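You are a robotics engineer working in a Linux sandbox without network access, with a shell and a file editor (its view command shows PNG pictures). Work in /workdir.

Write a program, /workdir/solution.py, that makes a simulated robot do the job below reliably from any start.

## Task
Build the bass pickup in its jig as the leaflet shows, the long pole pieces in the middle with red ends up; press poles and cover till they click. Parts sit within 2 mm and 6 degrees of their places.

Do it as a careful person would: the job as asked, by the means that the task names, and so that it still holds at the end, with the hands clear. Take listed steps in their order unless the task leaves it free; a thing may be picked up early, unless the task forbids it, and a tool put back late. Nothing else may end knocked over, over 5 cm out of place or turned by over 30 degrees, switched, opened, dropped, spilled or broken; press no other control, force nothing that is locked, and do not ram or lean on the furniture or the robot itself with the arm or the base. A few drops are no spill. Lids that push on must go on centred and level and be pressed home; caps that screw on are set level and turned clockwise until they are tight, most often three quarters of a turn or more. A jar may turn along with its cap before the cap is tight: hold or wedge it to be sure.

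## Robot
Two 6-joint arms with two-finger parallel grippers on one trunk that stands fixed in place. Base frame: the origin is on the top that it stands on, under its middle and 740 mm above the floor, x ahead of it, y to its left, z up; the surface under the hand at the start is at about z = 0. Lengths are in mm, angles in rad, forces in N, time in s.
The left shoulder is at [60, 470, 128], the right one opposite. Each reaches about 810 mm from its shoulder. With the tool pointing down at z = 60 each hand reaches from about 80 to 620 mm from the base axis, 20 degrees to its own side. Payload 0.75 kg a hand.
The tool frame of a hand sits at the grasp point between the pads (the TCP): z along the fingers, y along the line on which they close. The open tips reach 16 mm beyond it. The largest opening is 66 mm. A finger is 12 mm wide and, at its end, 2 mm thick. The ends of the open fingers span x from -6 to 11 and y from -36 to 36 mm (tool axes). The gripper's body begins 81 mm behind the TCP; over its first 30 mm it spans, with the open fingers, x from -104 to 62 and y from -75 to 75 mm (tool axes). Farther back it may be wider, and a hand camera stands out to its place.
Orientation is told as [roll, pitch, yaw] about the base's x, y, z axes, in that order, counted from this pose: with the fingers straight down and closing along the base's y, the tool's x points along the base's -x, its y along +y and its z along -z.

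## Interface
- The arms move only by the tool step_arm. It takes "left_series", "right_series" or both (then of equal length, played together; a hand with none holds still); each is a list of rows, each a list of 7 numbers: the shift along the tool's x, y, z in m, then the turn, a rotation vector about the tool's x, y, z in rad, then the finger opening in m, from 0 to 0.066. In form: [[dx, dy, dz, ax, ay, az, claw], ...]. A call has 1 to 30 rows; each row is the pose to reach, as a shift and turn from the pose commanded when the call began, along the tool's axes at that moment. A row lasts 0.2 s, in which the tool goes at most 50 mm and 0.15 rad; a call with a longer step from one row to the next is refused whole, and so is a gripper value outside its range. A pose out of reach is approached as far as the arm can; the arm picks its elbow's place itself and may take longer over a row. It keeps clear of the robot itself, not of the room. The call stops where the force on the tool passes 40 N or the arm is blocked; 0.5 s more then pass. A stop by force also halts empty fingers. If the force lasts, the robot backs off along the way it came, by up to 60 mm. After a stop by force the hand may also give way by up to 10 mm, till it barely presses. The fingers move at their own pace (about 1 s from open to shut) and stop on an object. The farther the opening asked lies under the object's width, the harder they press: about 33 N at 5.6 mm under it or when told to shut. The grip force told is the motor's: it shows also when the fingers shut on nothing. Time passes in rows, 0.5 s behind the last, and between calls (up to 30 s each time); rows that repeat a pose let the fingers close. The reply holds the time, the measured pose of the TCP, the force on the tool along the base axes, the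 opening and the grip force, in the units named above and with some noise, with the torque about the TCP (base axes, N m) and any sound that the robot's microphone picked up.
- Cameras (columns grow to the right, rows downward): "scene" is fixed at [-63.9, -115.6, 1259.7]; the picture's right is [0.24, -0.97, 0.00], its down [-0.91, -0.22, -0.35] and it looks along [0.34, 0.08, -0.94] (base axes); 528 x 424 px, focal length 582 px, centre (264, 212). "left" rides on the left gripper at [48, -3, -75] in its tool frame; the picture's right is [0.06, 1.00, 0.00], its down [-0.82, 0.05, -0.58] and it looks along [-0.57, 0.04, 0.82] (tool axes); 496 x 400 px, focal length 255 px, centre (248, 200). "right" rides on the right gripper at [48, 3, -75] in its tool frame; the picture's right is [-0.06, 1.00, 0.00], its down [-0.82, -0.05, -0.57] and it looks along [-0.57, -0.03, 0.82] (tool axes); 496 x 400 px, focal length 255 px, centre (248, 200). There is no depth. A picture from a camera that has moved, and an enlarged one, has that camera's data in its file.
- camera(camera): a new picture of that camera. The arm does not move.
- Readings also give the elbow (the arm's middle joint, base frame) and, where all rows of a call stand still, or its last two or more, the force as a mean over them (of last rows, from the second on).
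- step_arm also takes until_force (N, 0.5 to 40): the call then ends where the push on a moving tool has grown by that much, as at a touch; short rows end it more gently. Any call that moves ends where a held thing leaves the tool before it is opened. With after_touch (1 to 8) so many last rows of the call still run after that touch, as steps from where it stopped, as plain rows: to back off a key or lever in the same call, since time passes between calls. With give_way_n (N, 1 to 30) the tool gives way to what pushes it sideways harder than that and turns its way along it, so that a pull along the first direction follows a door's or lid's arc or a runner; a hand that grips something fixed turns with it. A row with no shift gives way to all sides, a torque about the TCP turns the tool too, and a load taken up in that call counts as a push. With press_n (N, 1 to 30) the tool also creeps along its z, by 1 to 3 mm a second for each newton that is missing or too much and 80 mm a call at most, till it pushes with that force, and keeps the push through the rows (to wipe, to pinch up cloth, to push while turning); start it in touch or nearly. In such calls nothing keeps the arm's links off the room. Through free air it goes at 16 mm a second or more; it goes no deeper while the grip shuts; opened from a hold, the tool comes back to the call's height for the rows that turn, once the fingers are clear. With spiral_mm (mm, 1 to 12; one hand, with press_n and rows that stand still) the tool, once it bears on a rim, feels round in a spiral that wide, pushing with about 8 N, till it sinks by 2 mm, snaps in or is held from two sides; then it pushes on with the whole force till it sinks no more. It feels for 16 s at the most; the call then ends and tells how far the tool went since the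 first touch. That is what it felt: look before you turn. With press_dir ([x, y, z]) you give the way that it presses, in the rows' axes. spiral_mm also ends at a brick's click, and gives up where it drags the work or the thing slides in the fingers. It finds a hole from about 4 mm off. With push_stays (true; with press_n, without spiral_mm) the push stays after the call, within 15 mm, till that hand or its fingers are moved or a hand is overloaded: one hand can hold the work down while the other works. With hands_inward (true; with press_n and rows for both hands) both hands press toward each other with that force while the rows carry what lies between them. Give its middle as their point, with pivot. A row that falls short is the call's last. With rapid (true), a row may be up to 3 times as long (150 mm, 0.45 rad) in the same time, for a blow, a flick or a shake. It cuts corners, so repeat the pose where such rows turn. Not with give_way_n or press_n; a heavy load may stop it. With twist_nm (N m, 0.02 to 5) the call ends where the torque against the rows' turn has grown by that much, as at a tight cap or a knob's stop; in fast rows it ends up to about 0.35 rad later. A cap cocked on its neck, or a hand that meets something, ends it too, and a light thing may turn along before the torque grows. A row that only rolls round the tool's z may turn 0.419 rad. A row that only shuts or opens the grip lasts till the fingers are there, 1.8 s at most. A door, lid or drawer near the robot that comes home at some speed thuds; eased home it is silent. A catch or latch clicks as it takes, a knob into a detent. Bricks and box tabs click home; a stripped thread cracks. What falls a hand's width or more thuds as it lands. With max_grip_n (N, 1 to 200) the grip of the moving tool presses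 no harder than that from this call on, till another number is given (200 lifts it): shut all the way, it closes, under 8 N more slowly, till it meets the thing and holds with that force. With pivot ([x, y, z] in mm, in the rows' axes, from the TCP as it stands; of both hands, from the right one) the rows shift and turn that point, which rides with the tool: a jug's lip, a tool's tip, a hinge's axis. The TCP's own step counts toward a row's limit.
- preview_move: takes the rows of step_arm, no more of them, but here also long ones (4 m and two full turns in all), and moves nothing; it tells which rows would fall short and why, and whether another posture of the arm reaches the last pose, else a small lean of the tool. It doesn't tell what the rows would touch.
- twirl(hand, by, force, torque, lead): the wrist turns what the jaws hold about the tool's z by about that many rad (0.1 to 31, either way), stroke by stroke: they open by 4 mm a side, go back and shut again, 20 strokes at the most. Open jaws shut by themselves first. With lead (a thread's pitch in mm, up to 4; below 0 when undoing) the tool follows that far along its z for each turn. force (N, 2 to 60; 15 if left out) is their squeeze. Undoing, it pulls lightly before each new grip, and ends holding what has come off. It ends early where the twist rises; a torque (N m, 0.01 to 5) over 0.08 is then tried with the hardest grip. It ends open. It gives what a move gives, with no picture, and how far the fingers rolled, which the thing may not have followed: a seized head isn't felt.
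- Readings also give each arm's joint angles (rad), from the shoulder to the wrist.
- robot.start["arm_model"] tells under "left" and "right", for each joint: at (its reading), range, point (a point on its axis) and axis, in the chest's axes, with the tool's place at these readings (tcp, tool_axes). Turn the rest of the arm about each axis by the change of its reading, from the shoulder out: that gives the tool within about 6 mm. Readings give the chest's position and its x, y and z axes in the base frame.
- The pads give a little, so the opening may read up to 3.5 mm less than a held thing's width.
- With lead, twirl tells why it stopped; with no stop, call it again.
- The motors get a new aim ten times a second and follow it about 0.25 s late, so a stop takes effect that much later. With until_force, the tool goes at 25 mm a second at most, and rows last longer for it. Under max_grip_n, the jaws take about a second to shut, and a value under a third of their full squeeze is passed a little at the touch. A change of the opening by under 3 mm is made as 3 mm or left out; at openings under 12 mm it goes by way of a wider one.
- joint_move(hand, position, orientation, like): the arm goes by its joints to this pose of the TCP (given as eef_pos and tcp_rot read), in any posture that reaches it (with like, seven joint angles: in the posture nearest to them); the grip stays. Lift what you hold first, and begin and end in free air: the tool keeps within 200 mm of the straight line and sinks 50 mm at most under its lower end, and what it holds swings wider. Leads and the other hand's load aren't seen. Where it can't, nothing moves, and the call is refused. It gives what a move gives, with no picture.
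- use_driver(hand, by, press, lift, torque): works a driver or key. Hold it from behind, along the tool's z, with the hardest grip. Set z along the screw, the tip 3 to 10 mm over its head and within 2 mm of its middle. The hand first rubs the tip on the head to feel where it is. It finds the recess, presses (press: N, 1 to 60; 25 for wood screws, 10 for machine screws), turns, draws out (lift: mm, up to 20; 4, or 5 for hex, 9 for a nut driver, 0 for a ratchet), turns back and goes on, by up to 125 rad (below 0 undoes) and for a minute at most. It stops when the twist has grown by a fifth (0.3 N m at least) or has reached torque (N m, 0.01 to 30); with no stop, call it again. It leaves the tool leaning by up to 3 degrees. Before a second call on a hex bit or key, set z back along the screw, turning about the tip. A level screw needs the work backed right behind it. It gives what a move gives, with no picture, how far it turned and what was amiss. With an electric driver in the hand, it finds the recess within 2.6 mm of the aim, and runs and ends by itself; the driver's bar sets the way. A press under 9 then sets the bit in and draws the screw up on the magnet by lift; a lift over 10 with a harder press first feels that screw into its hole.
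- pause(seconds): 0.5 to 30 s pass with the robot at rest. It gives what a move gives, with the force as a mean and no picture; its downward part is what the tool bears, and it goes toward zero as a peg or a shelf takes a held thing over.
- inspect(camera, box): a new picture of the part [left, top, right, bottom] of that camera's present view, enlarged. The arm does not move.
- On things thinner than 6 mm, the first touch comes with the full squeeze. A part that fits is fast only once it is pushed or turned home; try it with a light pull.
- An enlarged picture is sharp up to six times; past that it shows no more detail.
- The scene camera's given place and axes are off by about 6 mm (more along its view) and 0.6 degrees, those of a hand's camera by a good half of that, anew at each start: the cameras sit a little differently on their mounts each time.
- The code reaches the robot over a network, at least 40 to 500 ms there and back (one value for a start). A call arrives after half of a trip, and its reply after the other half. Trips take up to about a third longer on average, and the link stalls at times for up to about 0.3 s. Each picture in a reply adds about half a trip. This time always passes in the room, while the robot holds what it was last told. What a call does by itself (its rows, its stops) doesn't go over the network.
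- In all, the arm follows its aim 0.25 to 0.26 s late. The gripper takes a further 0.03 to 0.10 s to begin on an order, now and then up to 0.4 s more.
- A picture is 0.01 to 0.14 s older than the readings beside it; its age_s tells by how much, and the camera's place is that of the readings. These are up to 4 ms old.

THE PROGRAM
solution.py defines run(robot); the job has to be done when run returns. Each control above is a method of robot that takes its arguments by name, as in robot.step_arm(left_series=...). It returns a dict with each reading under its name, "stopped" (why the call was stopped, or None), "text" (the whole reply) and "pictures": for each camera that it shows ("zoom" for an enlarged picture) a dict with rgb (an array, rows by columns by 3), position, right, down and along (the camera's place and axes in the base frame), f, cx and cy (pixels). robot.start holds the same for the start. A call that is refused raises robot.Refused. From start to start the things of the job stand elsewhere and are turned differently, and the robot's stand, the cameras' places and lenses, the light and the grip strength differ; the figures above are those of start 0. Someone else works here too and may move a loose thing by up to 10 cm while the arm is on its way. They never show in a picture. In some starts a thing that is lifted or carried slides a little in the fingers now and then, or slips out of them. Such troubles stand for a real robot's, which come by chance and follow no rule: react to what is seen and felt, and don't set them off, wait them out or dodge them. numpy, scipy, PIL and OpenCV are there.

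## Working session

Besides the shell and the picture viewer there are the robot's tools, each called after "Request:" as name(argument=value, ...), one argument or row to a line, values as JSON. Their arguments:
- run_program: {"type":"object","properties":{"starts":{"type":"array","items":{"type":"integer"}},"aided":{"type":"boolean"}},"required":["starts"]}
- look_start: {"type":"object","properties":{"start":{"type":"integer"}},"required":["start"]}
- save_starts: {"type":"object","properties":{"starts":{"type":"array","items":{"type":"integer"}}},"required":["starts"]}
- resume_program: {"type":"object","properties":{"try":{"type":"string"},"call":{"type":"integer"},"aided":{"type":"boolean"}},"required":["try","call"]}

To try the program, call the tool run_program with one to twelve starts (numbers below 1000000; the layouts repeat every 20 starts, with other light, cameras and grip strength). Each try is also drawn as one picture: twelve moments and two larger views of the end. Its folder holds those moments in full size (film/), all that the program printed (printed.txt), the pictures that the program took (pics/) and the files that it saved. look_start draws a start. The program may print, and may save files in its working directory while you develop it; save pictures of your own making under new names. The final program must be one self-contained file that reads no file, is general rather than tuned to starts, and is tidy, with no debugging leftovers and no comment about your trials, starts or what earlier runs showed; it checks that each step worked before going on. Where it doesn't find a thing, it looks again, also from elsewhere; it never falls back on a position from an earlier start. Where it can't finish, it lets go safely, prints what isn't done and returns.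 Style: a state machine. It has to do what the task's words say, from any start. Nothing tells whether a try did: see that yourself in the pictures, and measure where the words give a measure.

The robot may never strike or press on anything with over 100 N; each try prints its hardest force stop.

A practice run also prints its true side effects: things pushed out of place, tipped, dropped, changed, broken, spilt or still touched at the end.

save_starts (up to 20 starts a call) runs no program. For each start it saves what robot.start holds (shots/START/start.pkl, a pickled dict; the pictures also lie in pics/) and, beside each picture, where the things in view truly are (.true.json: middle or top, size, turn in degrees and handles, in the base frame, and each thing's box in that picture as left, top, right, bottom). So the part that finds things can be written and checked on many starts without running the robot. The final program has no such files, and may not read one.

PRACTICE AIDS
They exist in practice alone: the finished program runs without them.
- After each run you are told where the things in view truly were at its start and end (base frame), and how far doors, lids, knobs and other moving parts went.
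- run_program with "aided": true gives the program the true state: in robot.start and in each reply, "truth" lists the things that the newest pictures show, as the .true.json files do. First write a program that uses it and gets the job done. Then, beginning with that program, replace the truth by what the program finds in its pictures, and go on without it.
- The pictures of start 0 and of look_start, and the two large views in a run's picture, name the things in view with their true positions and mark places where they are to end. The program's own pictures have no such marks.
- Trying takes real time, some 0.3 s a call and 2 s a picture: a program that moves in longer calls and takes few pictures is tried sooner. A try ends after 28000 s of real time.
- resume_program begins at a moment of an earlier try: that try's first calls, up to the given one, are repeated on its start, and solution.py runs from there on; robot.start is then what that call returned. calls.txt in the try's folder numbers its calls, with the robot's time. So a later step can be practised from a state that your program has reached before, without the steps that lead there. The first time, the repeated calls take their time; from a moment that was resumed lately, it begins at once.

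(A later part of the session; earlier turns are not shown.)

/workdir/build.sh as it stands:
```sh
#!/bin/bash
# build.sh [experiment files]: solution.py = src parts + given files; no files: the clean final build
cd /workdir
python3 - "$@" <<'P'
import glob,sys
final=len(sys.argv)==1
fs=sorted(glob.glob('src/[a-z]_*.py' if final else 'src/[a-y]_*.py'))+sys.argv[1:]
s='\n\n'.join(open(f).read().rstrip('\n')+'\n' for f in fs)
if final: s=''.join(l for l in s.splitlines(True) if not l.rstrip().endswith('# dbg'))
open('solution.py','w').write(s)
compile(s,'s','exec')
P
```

```bash
cd /workdir && cat src/d_hand.py src/z_run.py
```

```text
class Chain:
    """An arm's kinematics, from the model that the robot gives."""

    def __init__(self, start, side):
        model = start["arm_model"][side]
        chest = Pose(orthonormal(np.array(start["chest axes"]).T), start["chest position"])
        self.used = [i for i, axis in enumerate(model["axis"]) if np.linalg.norm(axis) > 0.5]
        self.home = np.array(model["at"])[self.used]
        self.range = np.array(model["range"])[self.used]
        self.points = chest(np.array(model["point"])[self.used])
        self.axes = unit(np.array(model["axis"])[self.used]) @ chest.R.T
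        self.tool = chest @ Pose(orthonormal(np.array(model["tool_axes"]).T), model["tcp"])

    def forward(self, q):
        pose, axes, points = Pose(), [], []
        turns = Rotation.from_rotvec(self.axes * (q - self.home)[:, None]).as_matrix()
        for axis, point, R in zip(self.axes, self.points, turns):
            axes.append(pose.R @ axis)
            points.append(pose(point))
            pose = pose @ Pose(R, point - R @ point)
        pose = pose @ self.tool
        return pose, np.vstack([np.cross(axes, pose.p - np.array(points)).T, np.transpose(axes)])

    def inverse(self, goal, q):
        """Joint angles for a pose, sought from q on, and whether they meet it."""
        q, weights = np.array(q, float), np.array([1, 1, 1, 200, 200, 200.0])
        for _ in range(60):
            pose, J = self.forward(q)
            miss = np.r_[goal.p - pose.p, turn_of(goal.R @ pose.R.T)] * weights
            if np.linalg.norm(miss) < 1e-3:
                return q, True
            J = J * weights[:, None]
            step = np.linalg.solve(J.T @ J + 4 * np.eye(6), J.T @ miss)
            q += step * min(1, 0.35 / np.abs(step).max())
        return q, False

    def allows(self, q, margin):
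        """Whether the joints are that far from their ends, and the elbow well bent."""
        inside = np.abs(q - self.range.mean(1)) < np.ptp(self.range, axis=1) / 2 - margin
        return bool(inside.all() and q[2] > BENT_ELBOW + margin)

    def follows(self, path, q):
        for pose in path:
            q, met = self.inverse(pose, q)
            if not met or not self.allows(q, 0.02):
                return False
        return True

    def by_joints(self, first, last):
        """The poses on the way from one posture to another, a row apart."""
        count = int(np.abs(last - first).sum() / 0.065) + 1
        return [self.forward(q)[0] for q in np.linspace(first, last, count + 1)[1:]]


class Way:
    """The path on which a point of the tool comes down to its place at a goal pose.

    The last stretch follows axis.  Above it the path slants, which keeps the joints
    turning one way, out of their play.
    """

    def __init__(self, hand, goal, point, axis=UP, straight=0.0):
        self.goal, self.point, self.straight = goal, point, straight
        self.axis, self.out = axis / axis[2], hand.outward(goal(point))
        self.slant = 0.2 * self.out + 0.1 * np.cross(UP, self.out)

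    def at(self, height):
        return self.goal(self.point) + height * self.axis + max(height - self.straight, 0) * self.slant


class Hand:
    """An arm with its camera.  pose is where the tool truly is, as far as is known."""

    def __init__(self, robot, side):
        self.robot, self.side = robot, side
        self.chain = Chain(robot.start, side)
        self.shoulder = self.chain.points[0]
        self.lens = robot.start["pictures"][side]
        self.mount = self.chain.tool.inverse() @ given_pose(self.lens)
        self.offsets, self.base, self.fixed_at = np.zeros(6), np.zeros(3), np.zeros(6)
        self.doubt = np.diag([0.04] * 6 + [15.0, 15.0, 4.0]) ** 2
        self.opening, self.lean = OPEN, 0.0
        self.clicks = 0
        self.adrift = False
        self.take(robot.start)
        self.command = Pose(DOWN_POSE, self.reading.p)

    # Readings

    def ask(self, control, **arguments):
        """Calls the robot, listening for clicks."""
        reply = control(**arguments)
        self.clicks += bool(re.search(r"heard:.*(snap|click)", reply["text"]))
        if 'heard' in reply['text']: print(' [%s %s]' % (re.search('heard.*', reply['text'])[0][:60], list(arguments)[0]), end=' ')  # dbg
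        return reply

    def take(self, reply):
        self.reply, self.tool_from_camera = reply, None
        self.gap = reply[self.side + "_finger_gap"]
        self.force = np.array(reply[self.side + "_ft_force"])
        self.q = np.array(reply[self.side + "_joint angles"])[self.chain.used]
        axes = Rotation.from_euler("xyz", reply[self.side + "_tcp_rot"]).as_matrix()
        self.read(Pose(axes @ DOWN_POSE, reply[self.side + "_eef_pos"]))

    def read(self, reading):
        self.reading = reading
        self.q = self.chain.inverse(reading, self.q)[0]
        self.pose = self.chain.forward(self.q + self.offsets)[0].shifted(self.base)

    def correct(self, pose):
        """Takes this as the tool's true pose.

        A Kalman filter puts the difference down to the joints' offsets and the arm's base.
        """
        self.doubt += (np.linalg.norm(self.q - self.fixed_at) + 0.3) * np.diag([0.002] * 6 + [1.0] * 3) ** 2
        self.fixed_at = self.q.copy()
        for _ in range(3):
            H = np.hstack([self.chain.forward(self.q + self.offsets)[1], np.eye(6, 3)])
            gain = self.doubt @ H.T @ np.linalg.inv(H @ self.doubt @ H.T)
            change = gain @ np.r_[pose.p - self.pose.p, turn_of(pose.R @ self.pose.R.T)]
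            self.offsets, self.base = self.offsets + change[:6], self.base + change[6:]
            self.read(self.reading)
        self.doubt -= gain @ H @ self.doubt

    # Reach

    def outward(self, point):
        return unit((point - self.shoulder) * [1, 1, 0])

    def swing(self, pose):
        """The tool's yaw, counted on from straight out of the shoulder."""
        out = heading(self.outward(pose.p))
        return out + wrap(heading(np.cross(pose.R[:, 1], UP)) - out)

    def solve(self, goal):
        """The true joint angles at a goal, or None where it is out of reach."""
        round_by = heading(self.outward(goal.p)) - heading(self.outward(self.chain.tool.p))
        seed = np.array([self.chain.home[0], 0.4, 1.2, 0.0, 1.2, self.chain.home[5]])
        seed[0] += round_by * np.sign(self.chain.axes[0, 2])
        seed[5] += (self.swing(goal) - round_by) * np.sign(self.chain.axes[5, 2])
        q, met = self.chain.inverse(goal.shifted(-self.base), seed)
        return q if met and self.chain.allows(q - self.offsets, 0.08) else None

    def reaches(self, goal, above=75.0):
        out = self.outward(goal.p)
        return all(self.solve(goal.shifted((5 + 0.2 * z) * out + z * UP)) is not None for z in (0, above))

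    # Moves

    def play(self, path):
        """Commands a list of poses, one a row.  Tells whether it ran to its end."""
        back = self.command.inverse()
        rows = [[float(x) for x in (*back(pose.p) / 1000, *turn_of(back.R @ pose.R).round(7),
                                    self.opening / 1000)] for pose in path]
        self.take(self.ask(self.robot.step_arm, **{self.side + "_series": rows}))
        self.command = path[-1]
        off = self.command.inverse() @ self.reading
        if (self.reply["stopped"] or "out of reach" in self.reply["text"]
                or np.linalg.norm(off.p) > 60 or np.linalg.norm(turn_of(off.R)) > 0.14):
            print('  ADRIFT', self.reply["stopped"], [l for l in self.reply['text'].split('\n') if not l.startswith(('left_','right_','chest'))], off.p, note())  # dbg
            self.command, self.adrift = self.reading, True
            return False
        return True

    def anchor(self):
        """Commands a pose outright, a little higher and nearer: after a stop the last one isn't known."""
        aim = self.reading.shifted(15 * UP - 15 * self.outward(self.reading.p))
        angles = Rotation.from_matrix(aim.R @ DOWN_POSE).as_euler("xyz")
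        try:
            self.take(self.ask(self.robot.joint_move, hand=self.side, position=aim.p.tolist(),
                               orientation=angles.tolist(), like=list(self.reply[self.side + "_joint angles"])))
        except self.robot.Refused:
            return
        self.command, self.adrift = aim, False

    def straight(self, end, step=30.0):
        start = self.command
        yaw = (self.swing(end) - self.swing(start)) * UP
        tilt, shift = turn_of(end.R @ (turn(yaw) @ start.R).T), end.p - start.p
        angle = np.linalg.norm(yaw) + np.linalg.norm(tilt)
        count = int(np.ceil(max(np.linalg.norm(shift) / step, angle / 0.14, 1)))
        return [Pose(turn(s * tilt) @ turn(s * yaw) @ start.R, start.p + s * shift)
                for s in np.arange(1, count + 1) / count]

    def travel(self, path):
        return all(self.play(path[k:k + 30]) for k in range(0, len(path), 30))

    def shift(self, by, step=30.0):
        return self.travel(self.straight(self.command.shifted(by), step))

    def go(self, goal, rest=0):
        """Moves to within a centimetre or so of a true pose: straight, or else by the joints."""
        if self.adrift and self.pose.p[2] > 80:
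            self.anchor()
        q = self.solve(goal)
        if q is None:
            aim = Pose(self.reading.R @ self.pose.R.T @ goal.R, goal.p + self.reading.p - self.pose.p)
        else:
            aim = self.chain.forward(q - self.offsets)[0]
        path = self.straight(aim.shifted(SAG * UP))
        if q is not None and not self.chain.follows(path, self.q):
            path = self.chain.by_joints(self.chain.inverse(self.command, self.q)[0], q - self.offsets)
            print('  by joints', len(path), 'low %.0f' % min(pose.p[2] for pose in path), note())  # dbg
        return self.travel(path + path[-1:] * rest)

    def grip(self, opening):
        self.opening = opening
        self.play([self.command] * 2)

    def miss(self, way):
        """How far the point is beside its way, and how high on it."""
        height = (self.pose(way.point) - way.at(0))[2]
        return self.pose(way.point) - way.at(height), height

    def askew(self, way):
        return np.linalg.norm(turn_of(way.goal.R @ self.pose.R.T))

    def hover(self, way, height):
        """Comes to about that height on a way, from well above, so that the descent is steady."""
        self.go(way.goal.shifted(way.at(height + 46) - way.at(0)))
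        self.lower(way, height + 12, 11.0)
        self.lower(way, height + 1, 4.5)

    def lower(self, way, height, step=2.5, firm=np.inf):
        """Steers down a way to that height in short steps.  Tells whether it got there.

        It gives up where the tool stays farther behind its command than it ever does in
        free air or, near the way's end, meets more than firm newtons.
        """
        for _ in range(60):
            aside, above = self.miss(way)
            if above < height + 0.2 * step:
                return True
            if self.reading.p[2] - self.command.p[2] > FREE_LAG or (above < 4 and self.force[2] > firm):
                break
            drop = min(step, above - height + 0.3)
            move = way.at(above - drop) - way.at(above) - STEERING * aside
            twist = np.eye(3)
            if above > 14 and self.askew(way) > 0.012:
                twist = turn(STEERING * turn_of(way.goal.R @ self.pose.R.T))
            arm = self.pose.R @ way.point
            aim = Pose(twist @ self.command.R, self.command.p + move + arm - twist @ arm)
            if not self.travel(self.straight(aim)):
                break
            if firm < 99 and above < 4: print('%.1f/%.0f' % (-self.miss(way)[1], self.force[2]), end=' ')  # dbg
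        return False

    def push(self, point, posture, newtons):
        """Presses about that much harder, straight down at a point of the tool.

        The shoulder does the work; the other joints are kept to the posture, so that
        the point doesn't skate.
        """
        force = -newtons * UP
        torque = self.chain.forward(self.q)[1].T @ np.r_[force, np.cross(self.reading.R @ point, force)]
        aims = self.chain.inverse(self.command, self.q)[0] + torque / STIFFNESS
        shoulder = max(aims[1], self.q[1] + SHOULDER_PLAY)
        aims += STEERING * (posture - self.q)
        aims[1] = shoulder
        return self.travel(self.straight(self.chain.forward(aims)[0]))

    def lift(self, height, straight=0.0):
        """Takes up the joints' play and raises the tool, the first stretch dead straight."""
        start = self.pose.p.copy()
        self.travel(self.straight(self.chain.forward(self.q - RISING)[0]))
        for _ in range(int(straight)):
            moved = self.pose.p - start
            if moved[2] > straight:
                break
            self.shift(3 * UP - 0.7 * moved * [1, 1, 0])
        self.shift((start + height * UP - self.pose.p) * [0.7, 0.7, 1], step=15)

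    # Pictures

    def look(self, point=None, zoom=1.0):
        """A picture, enlarged round a point if one is given."""
        if point is None:
            picture = self.ask(self.robot.camera, camera=self.side)["pictures"][self.side]
        else:
            camera = View(self.lens, self.pose @ self.mount)
            size = np.round(camera.size / zoom)
            corner = np.round(np.clip(camera.project(point) - size / 2, 0, camera.size - size))
            frame = [int(x) for x in (*corner, *(corner + size))]
            picture = self.ask(self.robot.inspect, camera=self.side, box=frame)["pictures"]["zoom"]
        # The pictures' places don't quite agree with the readings, so only their changes are used.
        self.tool_from_camera = self.tool_from_camera or given_pose(picture).inverse() @ self.reading
        self.read(given_pose(picture) @ self.tool_from_camera)
        view = View(picture, self.pose @ self.mount)
        for finger in finger_bodies(self.gap):
            view.hide(self.pose(finger))
        return view

    def face(self, point, distance, yaw=None, lean=-0.15):
        """Goes where the camera has the point in its free view, leaning as little as it can."""
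        yaw = heading(self.outward(point)) if yaw is None else yaw
        for lean in np.arange(lean, 0.9, 0.07):
            axes = tool_axes(yaw, lean)
            goal = Pose(axes, point - axes @ (self.mount.p + distance * FREE_VIEW))
            if self.reaches(goal, 10):
                return self.go(goal, rest=2)
        return False

    def find_own_camera(self):
        """Sets the camera's place on the hand from how it sees the open fingertips."""
        view = self.look(self.pose(TIP), 2).unmasked()
        view.pose = self.mount
        error, met = camera_error(view, self.gap)
        if met > 0.75:
            self.mount = error @ self.mount
        return met > 0.75
def run(robot):
    job = Job(robot)
    state = job.locate
    try:
        while state is not None:
            state = state()
    except (Trouble, robot.Refused, ValueError) as trouble:
        left = ", ".join(part.name for part, _ in PLAN[len(job.built):])
        print(f"Stopped: {trouble}.  Not done: {left}.")
    job.wind_up()
```

```bash
cd /workdir && head -300 src/e_job.py
```

```text
class Trouble(Exception):
    """A step can't be done."""


def by_ends(held):
    return abs(held.R[1, 2]) > 0.7


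def lean_of(held):
    """The lean of the tool at which a held thing stands upright.  One held by its ends counts as lying."""
    return np.pi / 2 if by_ends(held) else float(np.arctan2(-held.R[0, 2], -held.R[2, 2]))


def can_stand(lean):
    """Whether a thing held at that lean can be set down so nearly upright that it stays up."""
    return LEANS[0] - 0.12 < lean < LEANS[1] + 0.12


def tool_at(axes, tip):
    return Pose(axes, tip - axes @ TIP)


def finger_points(opening):
    """Points on the outer and inner faces of the fingers' ends, in the tool's axes."""
    outer, corner, _, far, root = FINGER
    front, back = np.linspace(corner, outer, 4), np.linspace(far + [0, 1.6, 0], root + [0, 6, 0], 4)
    face = np.vstack([front, back, (front + back) / 2])
    points = np.vstack([face, face * [1, 0, 1]]) + [0, opening / 2, 0]
    return np.vstack([points, points * [1, -1, 1]])


class Job:
    """The assembly as a state machine: each state is a method that gives the next one."""

    def __init__(self, robot):
        self.left, self.right = Hand(robot, "left"), Hand(robot, "right")
        self.hand = self.left
        self.board = None
        self.built, self.tries = [], {}
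        self.part = self.place = self.first_spot = None
        self.found = self.hold = self.held = None
        self.spurned, self.dropped = [], False
        self.clicks = self.firm_presses = 0

    def attempt(self, what, limit):
        """Counts a try at something for this part; gives the number of earlier ones."""
        key = (what, len(self.built))
        self.tries[key] = self.tries.get(key, 0) + 1
        if self.tries[key] > limit:
            raise Trouble(f"too many tries to {what}")
        return self.tries[key] - 1

    # The hands

    def rise(self, z):
        hand = self.hand
        if hand.pose.p[2] < z - 15:
            hand.go(hand.pose.shifted((z - hand.pose.p[2] + 8) * UP - 8 * hand.outward(hand.pose.p)))

    def park(self):
        side = np.sign(self.hand.shoulder[1])
        self.rise(150)
        self.hand.opening = OPEN
        self.hand.go(Pose(tool_axes(-side * 0.3), [290, side * 330, 240]))

    def use(self, hand):
        """Makes this the hand at work and takes the other out of its way."""
        if hand is not self.hand:
            self.park()
        self.hand = hand
        return hand

    def inward(self, hand):
        """The yaw at which a hand works over the jig: across it from its own side."""
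        return self.board.yaw - np.sign(hand.shoulder[1]) * np.pi / 2

    def has_part(self):
        return self.held is not None and self.hand.gap > 4

    def release(self, clearance):
        self.held = None
        self.hand.grip(min(self.hand.gap + 1.2 + 2 * clearance, OPEN))
        self.hand.lift(45, straight=6)

    # Seeing

    def landmarks(self, eye):
        """The edges that the baseplate shows to an eye, if that is near and high enough."""
        filled = [place[:2] for _, place in self.built]
        edges = plate_edges(eye, [hole for hole in HOLES if hole not in filled])
        clear = eye[2] - PLATE_Z > 0.5 * np.hypot(*eye[:2])
        return edges if clear else [(edge[:0], colour) for edge, colour in edges]

    def look(self, point=None, zoom=1.0, placed=False):
        """A view in which the parts in the jig and in the hand are marked as hiding things."""
        view = self.hand.look(point, zoom)
        for part, place in self.built + [(self.part, self.place)] * placed:
            view.hide(self.board(part.body + place))
        if self.held is not None:
            view.hide((self.hand.pose @ self.held)(self.part.body))
        return view

    def lock(self, view):
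        """Corrects the hand's pose, and the view's, by the baseplate and the mat.  Tells whether it could."""
        hand = self.hand
        pose = track_board(view, self.board, self.landmarks)
        if pose is not None:
            old = hand.pose  # dbg
            hand.correct(self.board @ pose.inverse() @ hand.pose)
            view.pose = hand.pose @ hand.mount
            if np.linalg.norm(hand.pose.p - old.p) > 4: print(' fix', hand.side, hand.pose.p - old.p, note())  # dbg
        return pose is not None

    def sight_board(self, around, anew):
        """Seeks the baseplate from several places and ties the hand to it; anew sets the board's frame."""
        hand = self.hand
        for aside in ([0, 0, 0], [-70, 70, 0], [-70, -70, 0], [50, -90, 0], [50, 90, 0]):
            hand.face(around + aside, 270)
            view = hand.look()
            pose = find_board(view, around, self.landmarks)
            if pose is not None:
                if anew:
                    arm = turn(pose.yaw * UP) @ pose.inverse()(hand.pose.p)
                    self.board = level(pose.yaw, (hand.pose.p - arm) * [1, 1, 0])
                hand.correct(self.board @ pose.inverse() @ hand.pose)
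                return True
        return False

    def settle_in(self, hand, around):
        """Ties a hand and its camera to the board, and finds how it has to lean over the jig."""
        self.use(hand)
        side = np.sign(hand.shoulder[1])
        for aside in ([-30, 120, 0], [40, 170, 0], [-80, 200, 0]):
            hand.face(around + np.multiply(aside, [1, side, 1]), 220, lean=0.0)
            if hand.find_own_camera():
                break
        else:
            raise Trouble(f"the {hand.side} camera doesn't show its fingers")
        if not self.sight_board(around, self.board is None):
            raise Trouble("the baseplate isn't in sight")
        for spot, distance in (([0, 0], 190), ([-50, 50], 200), ([0, 90], 200), ([60, 110], 200)):
            hand.face(self.board([spot[0], side * spot[1], MAT_Z]), distance)
            self.lock(self.look())
        self.set_lean(hand)

    def set_lean(self, hand):
        for hand.lean in np.arange(0.3, 0.9, 0.02):
            axes = tool_axes(self.inward(hand), hand.lean - 0.05)
            if all(hand.reaches(Pose(axes, self.board([*hole, 60]))) for hole in HOLES):
                return

    def sight_found(self):
        """The pose of the part that the hand hovers over, or None where it is gone."""
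        part = self.part
        if isinstance(part, Pole) and not on_end(self.found):
            self.lock(self.look())
        for zoom in (part.zoom, part.zoom * 0.4 + 0.6):
            pose = part.near(self.hand.look(self.found(0.7 * part.top), zoom), self.found)
            if pose is not None and not self.is_built(pose):
                return pose
        return None

    def sight_held(self):
        """Finds how the part sits in the fingers.  Tells whether it could."""
        hand, part = self.hand, self.part
        if abs(hand.gap + 1.2 - part.width) > 2.8:
            return False
        for zoom, rock in ((part.zoom, 0.2), (part.zoom * 0.6 + 0.4, 0.6)):
            view = hand.look((hand.pose @ self.held)(part.top / 2), zoom)
            pose = part.in_hand(view, hand.pose @ self.held, hand.pose.R[:, 1], rock)
            if pose is not None:
                held = hand.pose.inverse() @ pose
                if np.linalg.norm(held.p - self.held.p) > 1.0: print('  slid', held.p - self.held.p, round(np.degrees(lean_of(held) - lean_of(self.held)), 1), note())  # dbg
                self.held = held
                return True
        return False

    def sight_placed(self):
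        """How high the part stands over its place, or None where it isn't there."""
        hand, part, home = self.hand, self.part, self.board @ Pose(p=self.place)
        for distance in (0, 170):
            if distance:
                hand.face(home(part.top), distance, self.inward(hand), 0.3)
            self.lock(self.look(placed=True))
            pose = part.in_place(hand.look(home(part.top), part.zoom), home)
            if pose is not None:
                off = home.inverse()(pose(part.top)) - part.top
                print(' placed', off, 'tilt %.1f' % np.degrees(pose.tilt), note())  # dbg
                if np.hypot(*off[:2]) < 2:
                    return off[2]
        return None

    def is_free(self, pose):
        """Whether bare mat shows all round the place where the part would rest at a pose."""
        middle = pose(self.part.top / 2) * [1, 1, 0] + MAT_Z * UP
        past = np.cross(UP, self.hand.outward(middle)) * isinstance(self.part, Slab)
        self.hand.face(middle + 150 * past, 230 + 70 * np.linalg.norm(past))
        view = self.look()
        self.lock(view)
        image, seen, places = view.from_above(middle, (70, 70), 0.5)
        local = pose.inverse()(places) - self.part.top / 2
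        around = np.all(np.abs(local) < np.r_[self.part.half, self.part.height / 2] + [18, 18, 12], -1)
        return np.mean(blueness(image[around & seen]) > 0.12) > 0.95 if np.mean(seen[around]) > 0.5 else False

    # Planning

    def room(self, tool, opening):
        """How much room the open fingers and the palm have at a pose."""
        tool = self.board.inverse() @ tool
        blocks = [*BLOCKS, *((place[:2], part.half, place[2] + part.height) for part, place in self.built)]
        fingers, palm = tool(finger_points(opening)), tool(PALM)
        gaps = [np.maximum(beside(block, points), 3 * (points[:, 2] - block[2])).min()
                for block in blocks for points in (fingers, palm)]
        return min(*gaps, np.min(LEAFLET[0] + LEAFLET[1] * palm[:, 2] - palm[:, 0]) / 3 + 2)

    def way_home(self, hand, held, aim=(0, 0)):
        """The way on which a held part comes down to where it first meets its place."""
        lean = lean_of(held)
        axes = tool_axes(self.inward(hand), lean)
        if isinstance(self.part, Slab):
            reverse = (axes @ held.R)[:, 0] @ self.board.R[:, 0] < 0
            axes = turn((self.board.yaw + np.pi * reverse) * UP) @ held.R.T
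        elif hand.lean - 0.12 < lean < hand.lean - 0.05:
            axes = tool_axes(self.inward(hand), hand.lean - 0.05)
        aside = [aim[0], aim[1] * np.sign(hand.shoulder[1]), self.part.stroke]
        return Way(hand, Pose(axes, self.board(np.add(self.place, aside)) - axes @ held.p), held.p)

    def regrips(self, hand, held):
        """How often the part, held like this, has to be set down before it can go in its place."""
        tip, lean = held.inverse()(TIP), lean_of(held)
        if isinstance(self.part, Pole):
            sound = 9.0 < tip[2] < self.part.height - 2 and np.hypot(*tip[:2]) < 6 and 0.15 < lean
        else:
            sound = 2.0 < tip[2] < self.part.height - 1.5 and abs(tip[1]) < 36 and -0.3 < lean
        if sound and lean < 0.8 and hand.reaches(self.way_home(hand, held).goal, 65):
            return 0
        return 1 if can_stand(lean) else 2

    def holds_to_try(self, hand, found):
        """Poses of the tool in the found part's frame, each with its cost."""
        part, holds = self.part, []
        if isinstance(part, Slab):
            for yaw, lean, along, less in product((1, -1), (0, 0.15, 0.3, hand.lean, 0.62), (0, 19, -19), (0, 3)):
                tool = tool_at(tool_axes(yaw * np.pi / 2, lean), part.top + [0, along, less - part.bite])
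                holds.append((8 * lean + abs(along) / 8 + less, tool))
        elif on_end(found):
            leans = (hand.lean, 0.7, 0.0) if found.tilt < UPRIGHT else (1.0, 0.7, -0.5)
            for swing, lean in product(np.arange(-3, 5) * np.pi / 4, leans):
                tip = found(part.top / 2) + POLE_GRIP * UP - part.top / 2
                tool = tool_at(tool_axes(self.inward(hand) + swing, lean), tip)
                cost = 2 * abs(swing) + 20 * abs(lean - leans[0]) + 8 * (hand is self.right)
                holds.append((cost, found.inverse() @ tool))
        else:
            for yaw, lean, along in product((0, np.pi), (-0.54, -0.25, 0, 0.25, 0.5), (0.5, 0.3, 0.7, 0.15, 0.85)):
                tip = found(along * part.top) + (1.5 + 4.5 * abs(np.sin(lean)) - POLE_R) * UP
                tool = tool_at(tool_axes(heading(found.R[:, 2]) + yaw, lean), tip)
                holds.append((3 * abs(lean) + 20 * abs(along - 0.5), found.inverse() @ tool))
            for yaw, lean, aside in product((1, -1), (0, 0.3), (0, 2.5, -2.5)):
                axes = tool_axes(heading(found.R[:, 2]) + yaw * np.pi / 2, lean)
                tool = tool_at(axes, found(part.top / 2) + aside * axes[:, 0] + (2 + 4.5 * lean - POLE_R) * UP)
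                holds.append((20 + abs(aside), found.inverse() @ tool))
        return holds

    def best_hold(self, found, most=2):
        """The hand, hold and opening that suit a part lying so, with that many regrips at most, or None."""
        part, choices = self.part, []
        for hand in (self.left, self.right):
            for cost, hold in self.holds_to_try(hand, found):
                tool = found @ hold
                cost += abs(hand.swing(tool) - heading(hand.outward(tool.p))) / 2
                cost += 15 * sum(np.abs(hold(FINGER) - other(FINGER)).max() < 3 for other in self.spurned)
                cost += 8 * sum(abs(hold.R[:, 1] @ other.R[:, 1]) > 0.9 for other in self.spurned)
                span = part.height if by_ends(hold.inverse()) else part.width
                openings = np.minimum(span + 2 * np.array(part.clearances), OPEN)
                rooms = np.array([self.room(tool, opening) for opening in openings])
                cramps = 3 * np.maximum(3 - rooms, 0) + 8 * np.maximum(1 - rooms, 0) + [0, 2, 4]
                choices.append((cost + cramps.min(), hand, hold, openings[np.argmin(cramps)]))
        best, least = None, np.inf
        for cost, hand, hold, opening in sorted(choices, key=lambda choice: choice[0]):
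            if cost >= least:
                break
            regrips = self.regrips(hand, hold.inverse())
            if regrips <= most and cost + 14 * regrips < least and hand.reaches(found @ hold, 60):
                best, least = (hand, hold, opening), cost + 14 * regrips
        return best

    def can_rest(self, tool, regrips):
        """Whether the held part can be let go at a pose of the tool, and taken again well enough."""
        return (self.room(tool.shifted(1.5 * UP), self.hand.gap + 9) > 2 and self.hand.reaches(tool)
                and self.best_hold(self.at_rest(tool @ self.held), regrips) is not None)

    def resting_place(self):
        """A pose of the tool that rests the held part where it came from or in the yard, or None."""
        hand, held, lean = self.hand, self.held, lean_of(self.held)
        back = self.found @ held.inverse()
        if isinstance(self.part, Slab) and self.found.p[2] < JIG_Z - 4 and self.can_rest(back, 0):
            return back
        upright = can_stand(lean)
        lean = np.clip(lean if upright else wrap(lean - np.pi / 2, np.pi), *LEANS)
        for spot in sorted(YARD, key=lambda spot: np.linalg.norm(self.board([*spot, 0]) - hand.shoulder)):
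```

```bash
cd /workdir && tail -n +301 src/e_job.py; cat dbg.py dbgrun.py dbgdrop.py dbgd3.py dbgd2.py dbgrun8.py
```

```text
            for swing in np.array([0, 1, -1, 2, -2, 3, -3, 4]) * np.pi / 4:
                axes = tool_axes(self.inward(hand) + swing, lean)
                body, fingers = held(self.part.body) @ axes.T, finger_points(hand.gap) @ axes.T
                lowest = min(body[:, 2].min(), fingers[:, 2].min())
                tool = Pose(axes, self.board([*spot, MAT_Z]) - [*body.mean(0)[:2], lowest])
                if self.can_rest(tool, 1 - upright):
                    if self.is_free(tool @ held):
                        return tool
                    break
        return None

    def at_rest(self, pose):
        """The pose that the part settles in when it is let go at that one."""
        if isinstance(self.part, Slab):
            return level(pose.yaw, pose.p)
        if pose.tilt < 0.8:
            return Pose(p=[*pose.p[:2], MAT_Z])
        return self.part.laid(np.r_[pose(self.part.top / 2)[:2], MAT_Z + POLE_R], unit(pose.R[:, 2] * [1, 1, 0]))

    def way_to(self, pose):
        if isinstance(self.part, Slab):
            return Way(self.hand, pose @ self.hold, TIP, pose.R[:, 2], self.part.bite)
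        return Way(self.hand, pose @ self.hold, TIP, UP, 0.0 if on_end(pose) else 8.0)

    # Feeling

    def feel_in(self, aim, firm):
        """Lowers the held part into its place.  Tells whether it is far enough in to be let go."""
        hand, part = self.hand, self.part
        way = self.way_home(hand, self.held, aim)
        hand.lower(way, 2.5)
        aside = hand.miss(way)[0]
        print(' aim', aside[:2], '%.1f askew %.3f' % (hand.miss(way)[1], hand.askew(way)), end=' ')  # dbg
        if np.linalg.norm(aside) > 1.5:
            return False
        hand.lower(way, 0.0, 1.5, firm)
        way = self.way_home(hand, self.held, np.subtract(aim, AIMS[0]))
        hand.lower(way, -part.entry[1], 1.5, firm)
        depth = -hand.miss(way)[1]
        print('IN %.1f' % depth, hand.miss(way)[0][:2], hand.force, note())  # dbg
        if depth < part.entry[0] or isinstance(part, Slab):
            return depth >= part.entry[0]
        view = hand.look((hand.pose @ self.held)(part.top), part.zoom)
        pose = part.in_hand(view, hand.pose @ self.held, hand.pose.R[:, 1], lowest=10.0)
        print('  top', pose and (pose(part.top) - self.board(self.place + part.top), round(np.degrees(pose.tilt), 1)))  # dbg
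        if pose is None:
            return depth > 2.7
        off = pose(part.top) - self.board(self.place + part.top)
        return max(off[2], np.hypot(*off[:2])) < 2.6

    def bear_down(self, way, limit):
        """Presses in steps till a click is heard or the force reaches a limit.  Tells whether it did."""
        hand, posture = self.hand, self.hand.q.copy()
        for _ in range(30):
            aside, above = hand.miss(way)
            print('%.1f/%.0f(%.1f,%.1f)' % (-above, hand.force[2], *aside[:2]), end=' ')  # dbg
            if hand.clicks > self.clicks or np.linalg.norm(aside) > 3.5 or above < -4:
                break
            if hand.force[2] > limit:
                return True
            if not hand.push(way.point, posture, 3.0):
                break
        return False

    # States

    def locate(self):
        self.settle_in(self.right, np.array([340.0, -50.0, PLATE_Z]))
        self.settle_in(self.left, self.board(PLATE_Z * UP))
        return self.next_part

    def relocate(self):
        """The board isn't where it was."""
        self.attempt("find the board again", 3)
        print(' RELOCATE', note())  # dbg
        if self.sight_board(self.board(PLATE_Z * UP), True):
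            self.set_lean(self.left)
            self.set_lean(self.right)
        return self.find if self.held is None else self.carry

    def next_part(self):
        if len(self.built) == len(PLAN):
            return None
        self.part, self.place = PLAN[len(self.built)]
        self.first_spot, self.spurned, self.dropped = self.part.usual_spot, [], False
        print('PART', len(self.built), self.part.name, note())  # dbg
        return self.find

    def find(self):
        """Looks for the part, at its likeliest spot first."""
        self.attempt(f"find a {self.part.name}", 10)
        part, first = self.part, self.first_spot
        self.hand.opening = OPEN
        self.rise(110)
        for spot in sorted(SURVEY, key=lambda spot: np.hypot(*np.subtract(spot, first))) * 2:
            hand = self.use(self.left if spot[1] > (-50 if isinstance(part, Pole) else 100) else self.right)
            point = self.board([*spot, MAT_Z])
            if isinstance(part, Pole):
                hand.face(point, 240, self.inward(hand) + 0.4 * np.sign(hand.shoulder[1]))
            else:
                hand.face(point, 330, self.board.yaw)
            view = self.look()
            self.lock(view)
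            may_lie_on_top = self.dropped and isinstance(part, Slab)
            for sighting in part.sightings(view.unmasked() if may_lie_on_top else view, self.board, point):
                self.found = part.close_up(hand, self.board, sighting)
                if self.found is not None and not self.is_built(self.found):
                    return self.choose_hold
        raise Trouble(f"no {part.name} is in sight")

    def is_built(self, pose):
        offs = [np.abs(self.board.inverse()(pose.p) - place) for part, place in self.built if part is self.part]
        return any(np.all(off < np.r_[self.part.half, 5] + 3) for off in offs)

    def choose_hold(self):
        choice = self.best_hold(self.found)
        if choice is None:
            raise Trouble(f"the {self.part.name} is out of reach")
        hand, self.hold, opening = choice
        print(' hold', hand.side, 'lean %.2f' % lean_of(self.hold.inverse()), self.hold(TIP), round(opening), "ENDS" * bool(by_ends(self.hold.inverse())), 'at', self.board.inverse()(self.found.p), 'tilt %.1f' % np.degrees(self.found.tilt), note())  # dbg
        self.use(hand).opening = opening
        return self.take

    def take(self):
        self.attempt(f"take a {self.part.name}", 16)
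        hand, part = self.hand, self.part
        hand.hover(self.way_to(self.found), 32)
        pose = self.sight_found()
        if pose is None:
            print('  GONE', note())  # dbg
            self.first_spot = self.board.inverse()(self.found.p)[:2]
            return self.find
        turned_over = pose.R[:, 2] @ self.found.R[:, 2] < 0.7
        self.found, way = pose, self.way_to(pose)
        if turned_over:
            return self.choose_hold
        if np.linalg.norm(hand.miss(way)[0]) > 6 or hand.askew(way) > 0.08:
            print('  again', hand.miss(way), hand.askew(way))  # dbg
            return self.take
        if not hand.lower(way, 0.3, 3.5, 12.0) and hand.miss(way)[1] > 2.5:
            print('  BLOCKED', hand.miss(way), note())  # dbg
            self.spurned.append(self.hold)
            hand.lift(50, straight=6)
            return self.choose_hold
        print(' grasp', hand.miss(way)[0], '%.1f' % hand.miss(way)[1], note())  # dbg
        hand.grip(0.0)
        self.clicks, self.firm_presses = hand.clicks, 0
        middle = hand.pose.inverse()(pose(part.top / 2)) * [1, 0, 1]
        self.held = Pose(self.hold.R.T, middle - self.hold.R.T @ part.top / 2)
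        hand.lift(58, straight=11)
        return self.carry if self.sight_held() else self.set_down

    def carry(self):
        self.attempt(f"carry a {self.part.name}", 24)
        hand = self.hand
        if self.regrips(hand, self.held):
            return self.set_down
        hand.hover(self.way_home(hand, self.held), 27 if isinstance(self.part, Pole) else 22)
        locked = self.lock(self.look())
        if not self.sight_held():
            return self.set_down
        if not locked:
            return self.relocate if self.attempt("see the jig", 9) % 3 == 2 else self.carry
        way = self.way_home(hand, self.held)
        aside, above = hand.miss(way)
        print(' hover', aside, '%.1f askew %.3f' % (above, hand.askew(way)), note())  # dbg
        return self.insert if np.linalg.norm(aside) < 4.5 and above > 16 and hand.askew(way) < 0.05 else self.carry

    def insert(self):
        hand, part = self.hand, self.part
        missed = self.attempt(f"put a {part.name} in", 14)
        is_pole = isinstance(part, Pole)
        hand.lower(self.way_home(hand, self.held), 15 if is_pole else 11)
        self.lock(self.look(self.board([*self.place[:2], PLATE_Z]), 2 if is_pole else 1))
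        if not self.sight_held():
            return self.set_down
        self.clicks, self.firm_presses = hand.clicks, 0
        aim = np.subtract(AIMS[missed % len(AIMS)], (0, 0 if is_pole else 0.3))
        if self.feel_in(aim, 10.5 if is_pole and missed < 3 else 13.0):
            self.release(2.6 if part is COIL else 5.0)
            return self.check
        print(' MISS', note())  # dbg
        hand.lift(28, straight=max(-hand.miss(self.way_home(hand, self.held))[1], 0))
        return self.carry if self.sight_held() else self.set_down

    def check(self):
        part = self.part
        rise = self.sight_placed()
        if rise is None:
            print('  NOT THERE', note())  # dbg
            self.first_spot, self.dropped = (0, 0), True
            return self.find
        clicked = self.hand.clicks > self.clicks
        if rise < 1.9 and (clicked or part is COIL or self.firm_presses >= 2):
            if not clicked and part is not COIL:
                print(f"A {part.name} is down and was pressed firmly, but no click was heard.")
            self.built.append((part, self.place))
            return self.next_part
        return self.press

    def press(self):
        part = self.part
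        self.attempt(f"press a {part.name} home", 6)
        heard = self.hand.clicks - self.clicks
        hand = self.use(self.right if isinstance(part, Slab) else self.hand)
        self.clicks = hand.clicks - heard
        spot = self.board(self.place + part.top)
        upright = isinstance(part, Slab) and hand.reaches(tool_at(tool_axes(self.inward(hand)), spot), 50)
        axes = tool_axes(self.inward(hand), 0.0 if upright else hand.lean)
        point = TIP if upright else FINGER[2] * [1, 0, 1]
        way = Way(hand, Pose(axes, spot - axes @ point), point)
        hand.opening = {COIL: 14.0, COVER: 44.0}.get(part, 0.0)
        hand.hover(way, 22)
        self.lock(self.look(placed=True))
        hand.lower(way, 2.0, 2.5)
        eased = hand.command
        self.firm_presses += self.bear_down(way, 12 if part is COIL else 33)
        print('CLICK' if hand.clicks > self.clicks else 'silent', hand.miss(way)[0][:2], hand.force, note())  # dbg
        hand.travel(hand.straight(eased, 12))
        hand.lift(45)
        return self.check

    def set_down(self):
        """Rests the part to take it anew.  If it has slipped out, it may have fallen into its place."""
        hand, part = self.hand, self.part
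        self.rise(100)
        if not self.has_part():
            print(' LOST', note())  # dbg
            self.held, hand.opening = None, OPEN
            return self.check
        self.attempt(f"set a {part.name} down", 8)
        tool = self.resting_place()
        if tool is None:
            raise Trouble(f"there is no room to set the {part.name} down")
        print(' SETDOWN', self.board.inverse()(tool.p), 'lean %.2f' % lean_of(self.held), note())  # dbg
        if not self.rest(tool):
            return self.set_down
        return self.choose_hold

    def rest(self, tool):
        """Lowers the held part onto the mat and lets go.  Tells whether it was still held."""
        hand, part = self.hand, self.part
        middle = self.held(part.top / 2)
        hand.hover(Way(hand, tool, middle), 30)
        self.lock(self.look())
        if not self.has_part():
            return False
        hand.lower(Way(hand, tool, middle), 5.0)
        hand.lower(Way(hand, tool, middle, straight=4.0), -3.0, 1.5, 8.5)
        print(' rest %.1f' % hand.miss(Way(hand, tool, middle))[1], hand.force, note())  # dbg
        self.found = self.at_rest(hand.pose @ self.held)
        self.spurned = []
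        self.release(4.0)
        return True

    def wind_up(self):
        """Lets go of what is still held, on the mat, and takes the hands away."""
        if self.has_part():
            self.rise(100)
            axes = tool_axes(self.inward(self.hand), np.clip(lean_of(self.held), 0.0, 0.7))
            self.rest(tool_at(axes, self.board([-80, 100 * np.sign(self.hand.shoulder[1]), MAT_Z + 10])))
        self.park()
import pickle, builtins, os, time as _time
LOG=[]; STATES=[]; CALLS=[0]; TAG=['']; JOB=[]
np.set_printoptions(precision=2,suppress=True,linewidth=190,legacy='1.25')
_out=open('dbg.txt','w')
def print(*a,**k): builtins.print(*a,**k,file=_out); _out.flush()
_look=Hand.look
def _l(self,point=None,zoom=1.0):
    v=_look(self,point,zoom); keep(v,self.side,self.pose,self.gap,self.reply['time']); return v
def keep(v,side,pose,gap,t):
    ok,j=cv2.imencode('.png',v.rgb.astype(np.uint8))
    LOG.append(dict(tag=TAG[0],side=side,png=j,f=v.f,cx=v.centre[0]+.5,cy=v.centre[1]+.5,cam=(v.pose.R,v.pose.p),tool=(pose.R,pose.p),gap=gap,t=t,job=freeze({k:x for k,x in vars(JOB[0]).items() if k not in('left','right','tries','hand')}) if JOB else None,board=None if not JOB or JOB[0].board is None else (JOB[0].board.R,JOB[0].board.p)))
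Hand.look=_l
def tag(t): TAG[0]=t
def note(): return '#%d t%d'%(len(LOG),LOG[-1]['t'] if LOG else 0)
def dump(): pickle.dump(LOG,open('log.pkl','wb')); pickle.dump(STATES,open('states.pkl','wb'))
class Counted:
    def __init__(s,r): s._r=r; s.start=r.start; s.Refused=r.Refused
    def __getattr__(s,n):
        f=getattr(s._r,n)
        def g(**k):
            CALLS[0]+=1
            return f(**k)
        return g
def freeze(o,top=False):
    if isinstance(o,Counted): return '__robot__'
    if isinstance(o,(Pole,Slab)): return '__part__'+{LONG:'LONG',SHORT:'SHORT',COIL:'COIL',COVER:'COVER'}[o]
    if isinstance(o,Hand) and not top: return '__hand__'+o.side
    if isinstance(o,dict): return {k:(freeze(v,k in('left','right')) if k not in('pictures','rgb') else None) for k,v in o.items()}
    if isinstance(o,list): return [freeze(v) for v in o]
    if isinstance(o,tuple): return tuple(freeze(v) for v in o)
    if type(o).__name__=='method': return '__method__'+o.__name__
    if hasattr(o,'__dict__') and type(o).__name__ in globals(): return {'__cls__':type(o).__name__,**freeze(vars(o))}
    return o
def thaw(o,robot):
    if isinstance(o,str) and o=='__robot__': return robot
    if isinstance(o,str) and o.startswith('__part__'): return globals()[o[8:]]
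    if isinstance(o,dict):
        d={k:thaw(v,robot) for k,v in o.items() if k!='__cls__'}
        if '__cls__' in o:
            x=object.__new__(globals()[o['__cls__']]); vars(x).update(d); return x
        return d
    if isinstance(o,list): return [thaw(v,robot) for v in o]
    if isinstance(o,tuple): return tuple(thaw(v,robot) for v in o)
    return o
def begin(robot):
    robot=Counted(robot)
    if robot.start['time']>0.5:
        name,calls,t,frozen=pickle.load(open('/workdir/resume.pkl','rb')); job=thaw(frozen,robot); CALLS[0]=calls
        for k,v in vars(job).items():
            if isinstance(v,str) and v.startswith('__hand__'): setattr(job,k,getattr(job,v[8:]))
            if isinstance(v,str) and v.startswith('__method__'): setattr(job,k,getattr(job,v[10:]))
        for h in (job.left,job.right): h.lens['rgb']=np.zeros((400,496,3),np.uint8)
        print('resumed',name,calls,t,robot.start['time'])
    else: job,name=Job(robot),'locate'
    job.robot=robot; JOB.append(job); return job,getattr(job,name)
def drive(job,state,until=lambda s:False):
    while state:
        tag(state.__name__); STATES.append((state.__name__,CALLS[0],max(job.left.reply['time'],job.right.reply['time']),freeze(job)))
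        if until(state): return state
        state=state()
def guarded(f):
    try: f()
    except Trouble as t: print('TROUBLE',t,TAG,note())
    except Exception:
        import traceback; print(traceback.format_exc()); builtins.print('CRASH')
    finally: dump()
MOVES=[]
_play=Hand.play
def _p(self,path):
    r=_play(self,path)
    MOVES.append(dict(tag=TAG[0],side=self.side,t=self.reply['time'],n=len(path),c=self.chain.inverse(self.command,self.q)[0],q=self.q.copy(),cmd=self.command.p.copy(),read=self.reading.p.copy(),pose=(self.pose.R,self.pose.p),f=self.force.copy(),m=np.array(self.reply[self.side+'_wrist_torque']),gap=self.gap,call=CALLS[0],pics=len(LOG)))
    return r
Hand.play=_p
_dump=dump
def dump(): _dump(); pickle.dump(MOVES,open('moves.pkl','wb'))
def run(robot):
    job,state=begin(robot)
    guarded(lambda: (drive(job,state),print('DONE',note())))
    guarded(job.wind_up)
# development only: opens the fingers behind the program's back, to try its recovery
import zlib
DROPS={}
_p2=Hand.play
def _pd(self,path):
    job=JOB[0]; k=len(job.built)
    if not DROPS:
        rng=np.random.default_rng(zlib.crc32(job.left.lens['rgb'].tobytes()))
        for n in PARTS(rng): DROPS[int(n)]=rng.choice(WHEN)
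        print('DROPS',DROPS)
    if k in DROPS and DROPS[k] and job.held is not None and self is job.hand and self.gap>4:
        w=DROPS[k]; foot=job.board.inverse()((self.pose@job.held).p)-job.place; above=foot[2]-job.part.stroke; near=np.hypot(*foot[:2])
        if w=='way' and TAG[0]=='carry' and len(path)>3:
            _p2(self,path[:len(path)//2]); path=path[len(path)//2:]; go=True
        else: go=(w=='high' and near<25 and above<50) or (w=='low' and near<8 and above<14) or (w=='at' and near<4 and above<2) or (w=='lift' and TAG[0]=='take' and (self.pose@job.held).p[2]>job.found.p[2]+25)
        if go:
            DROPS[k]=None; print(' DROP',w,foot,note())
            self.opening=min(self.gap+9,OPEN); _p2(self,[self.command]*2); self.opening=0.0; _p2(self,[self.command]*2)
    return _p2(self,path)
Hand.play=_pd
PARTS=lambda rng:[4,5,6,7]
WHEN=['way','lift','way']
def run(robot):
    job,state=begin(robot)
    job.built=list(PLAN[:4])
    guarded(lambda: (drive(job,state,lambda s: len(job.built)>=8),print('DONE',note())))
    guarded(job.wind_up)
PARTS=lambda rng:rng.choice(8,3,replace=False)
WHEN=['way','way','high','lift','low']
def run(robot):
    job,state=begin(robot)
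    guarded(lambda: (drive(job,state,lambda s: len(job.built)>=8),print('DONE',note())))
    guarded(job.wind_up)
```

```bash
cd /workdir && cp -r src tmp/src_040b && ./build.sh dbg.py dbgdrop.py dbgd3.py; cat ev.py | head -30
```

```text
# ev.py RUN_startS : terse event list
import sys,re
for d in sys.argv[1:]:
    out=[]
    for l in open('runs/%s/dbg.txt'%d):
        if m:=re.match(r'PART (\d+)',l): out.append('\n P'+m[1])
        elif m:=re.search(r'hold (\w)\w+ lean (\S+) .* at \[\s*(\S+)\s+(\S+)\s+(\S+?)\s*\] tilt (\S+) #(\d+)',l): out.append('h%s%.1f(%.0f,%.0f,%.0f t%.0f)#%s'%(m[1],*map(float,m.groups()[1:6]),m[7]))
        else:
            for w in ('DROP','SETDOWN','GONE','MISS','LOST','BLOCKED','NOT THERE','ADRIFT','RELOCATE','CLICK','DONE'):
                if w in l and 'DROPS' not in l: out.append(w.lower()[:4])
            if 'TROUBLE' in l or 'Error' in l: out.append(l.strip())
    print(d,' '.join(out))
```

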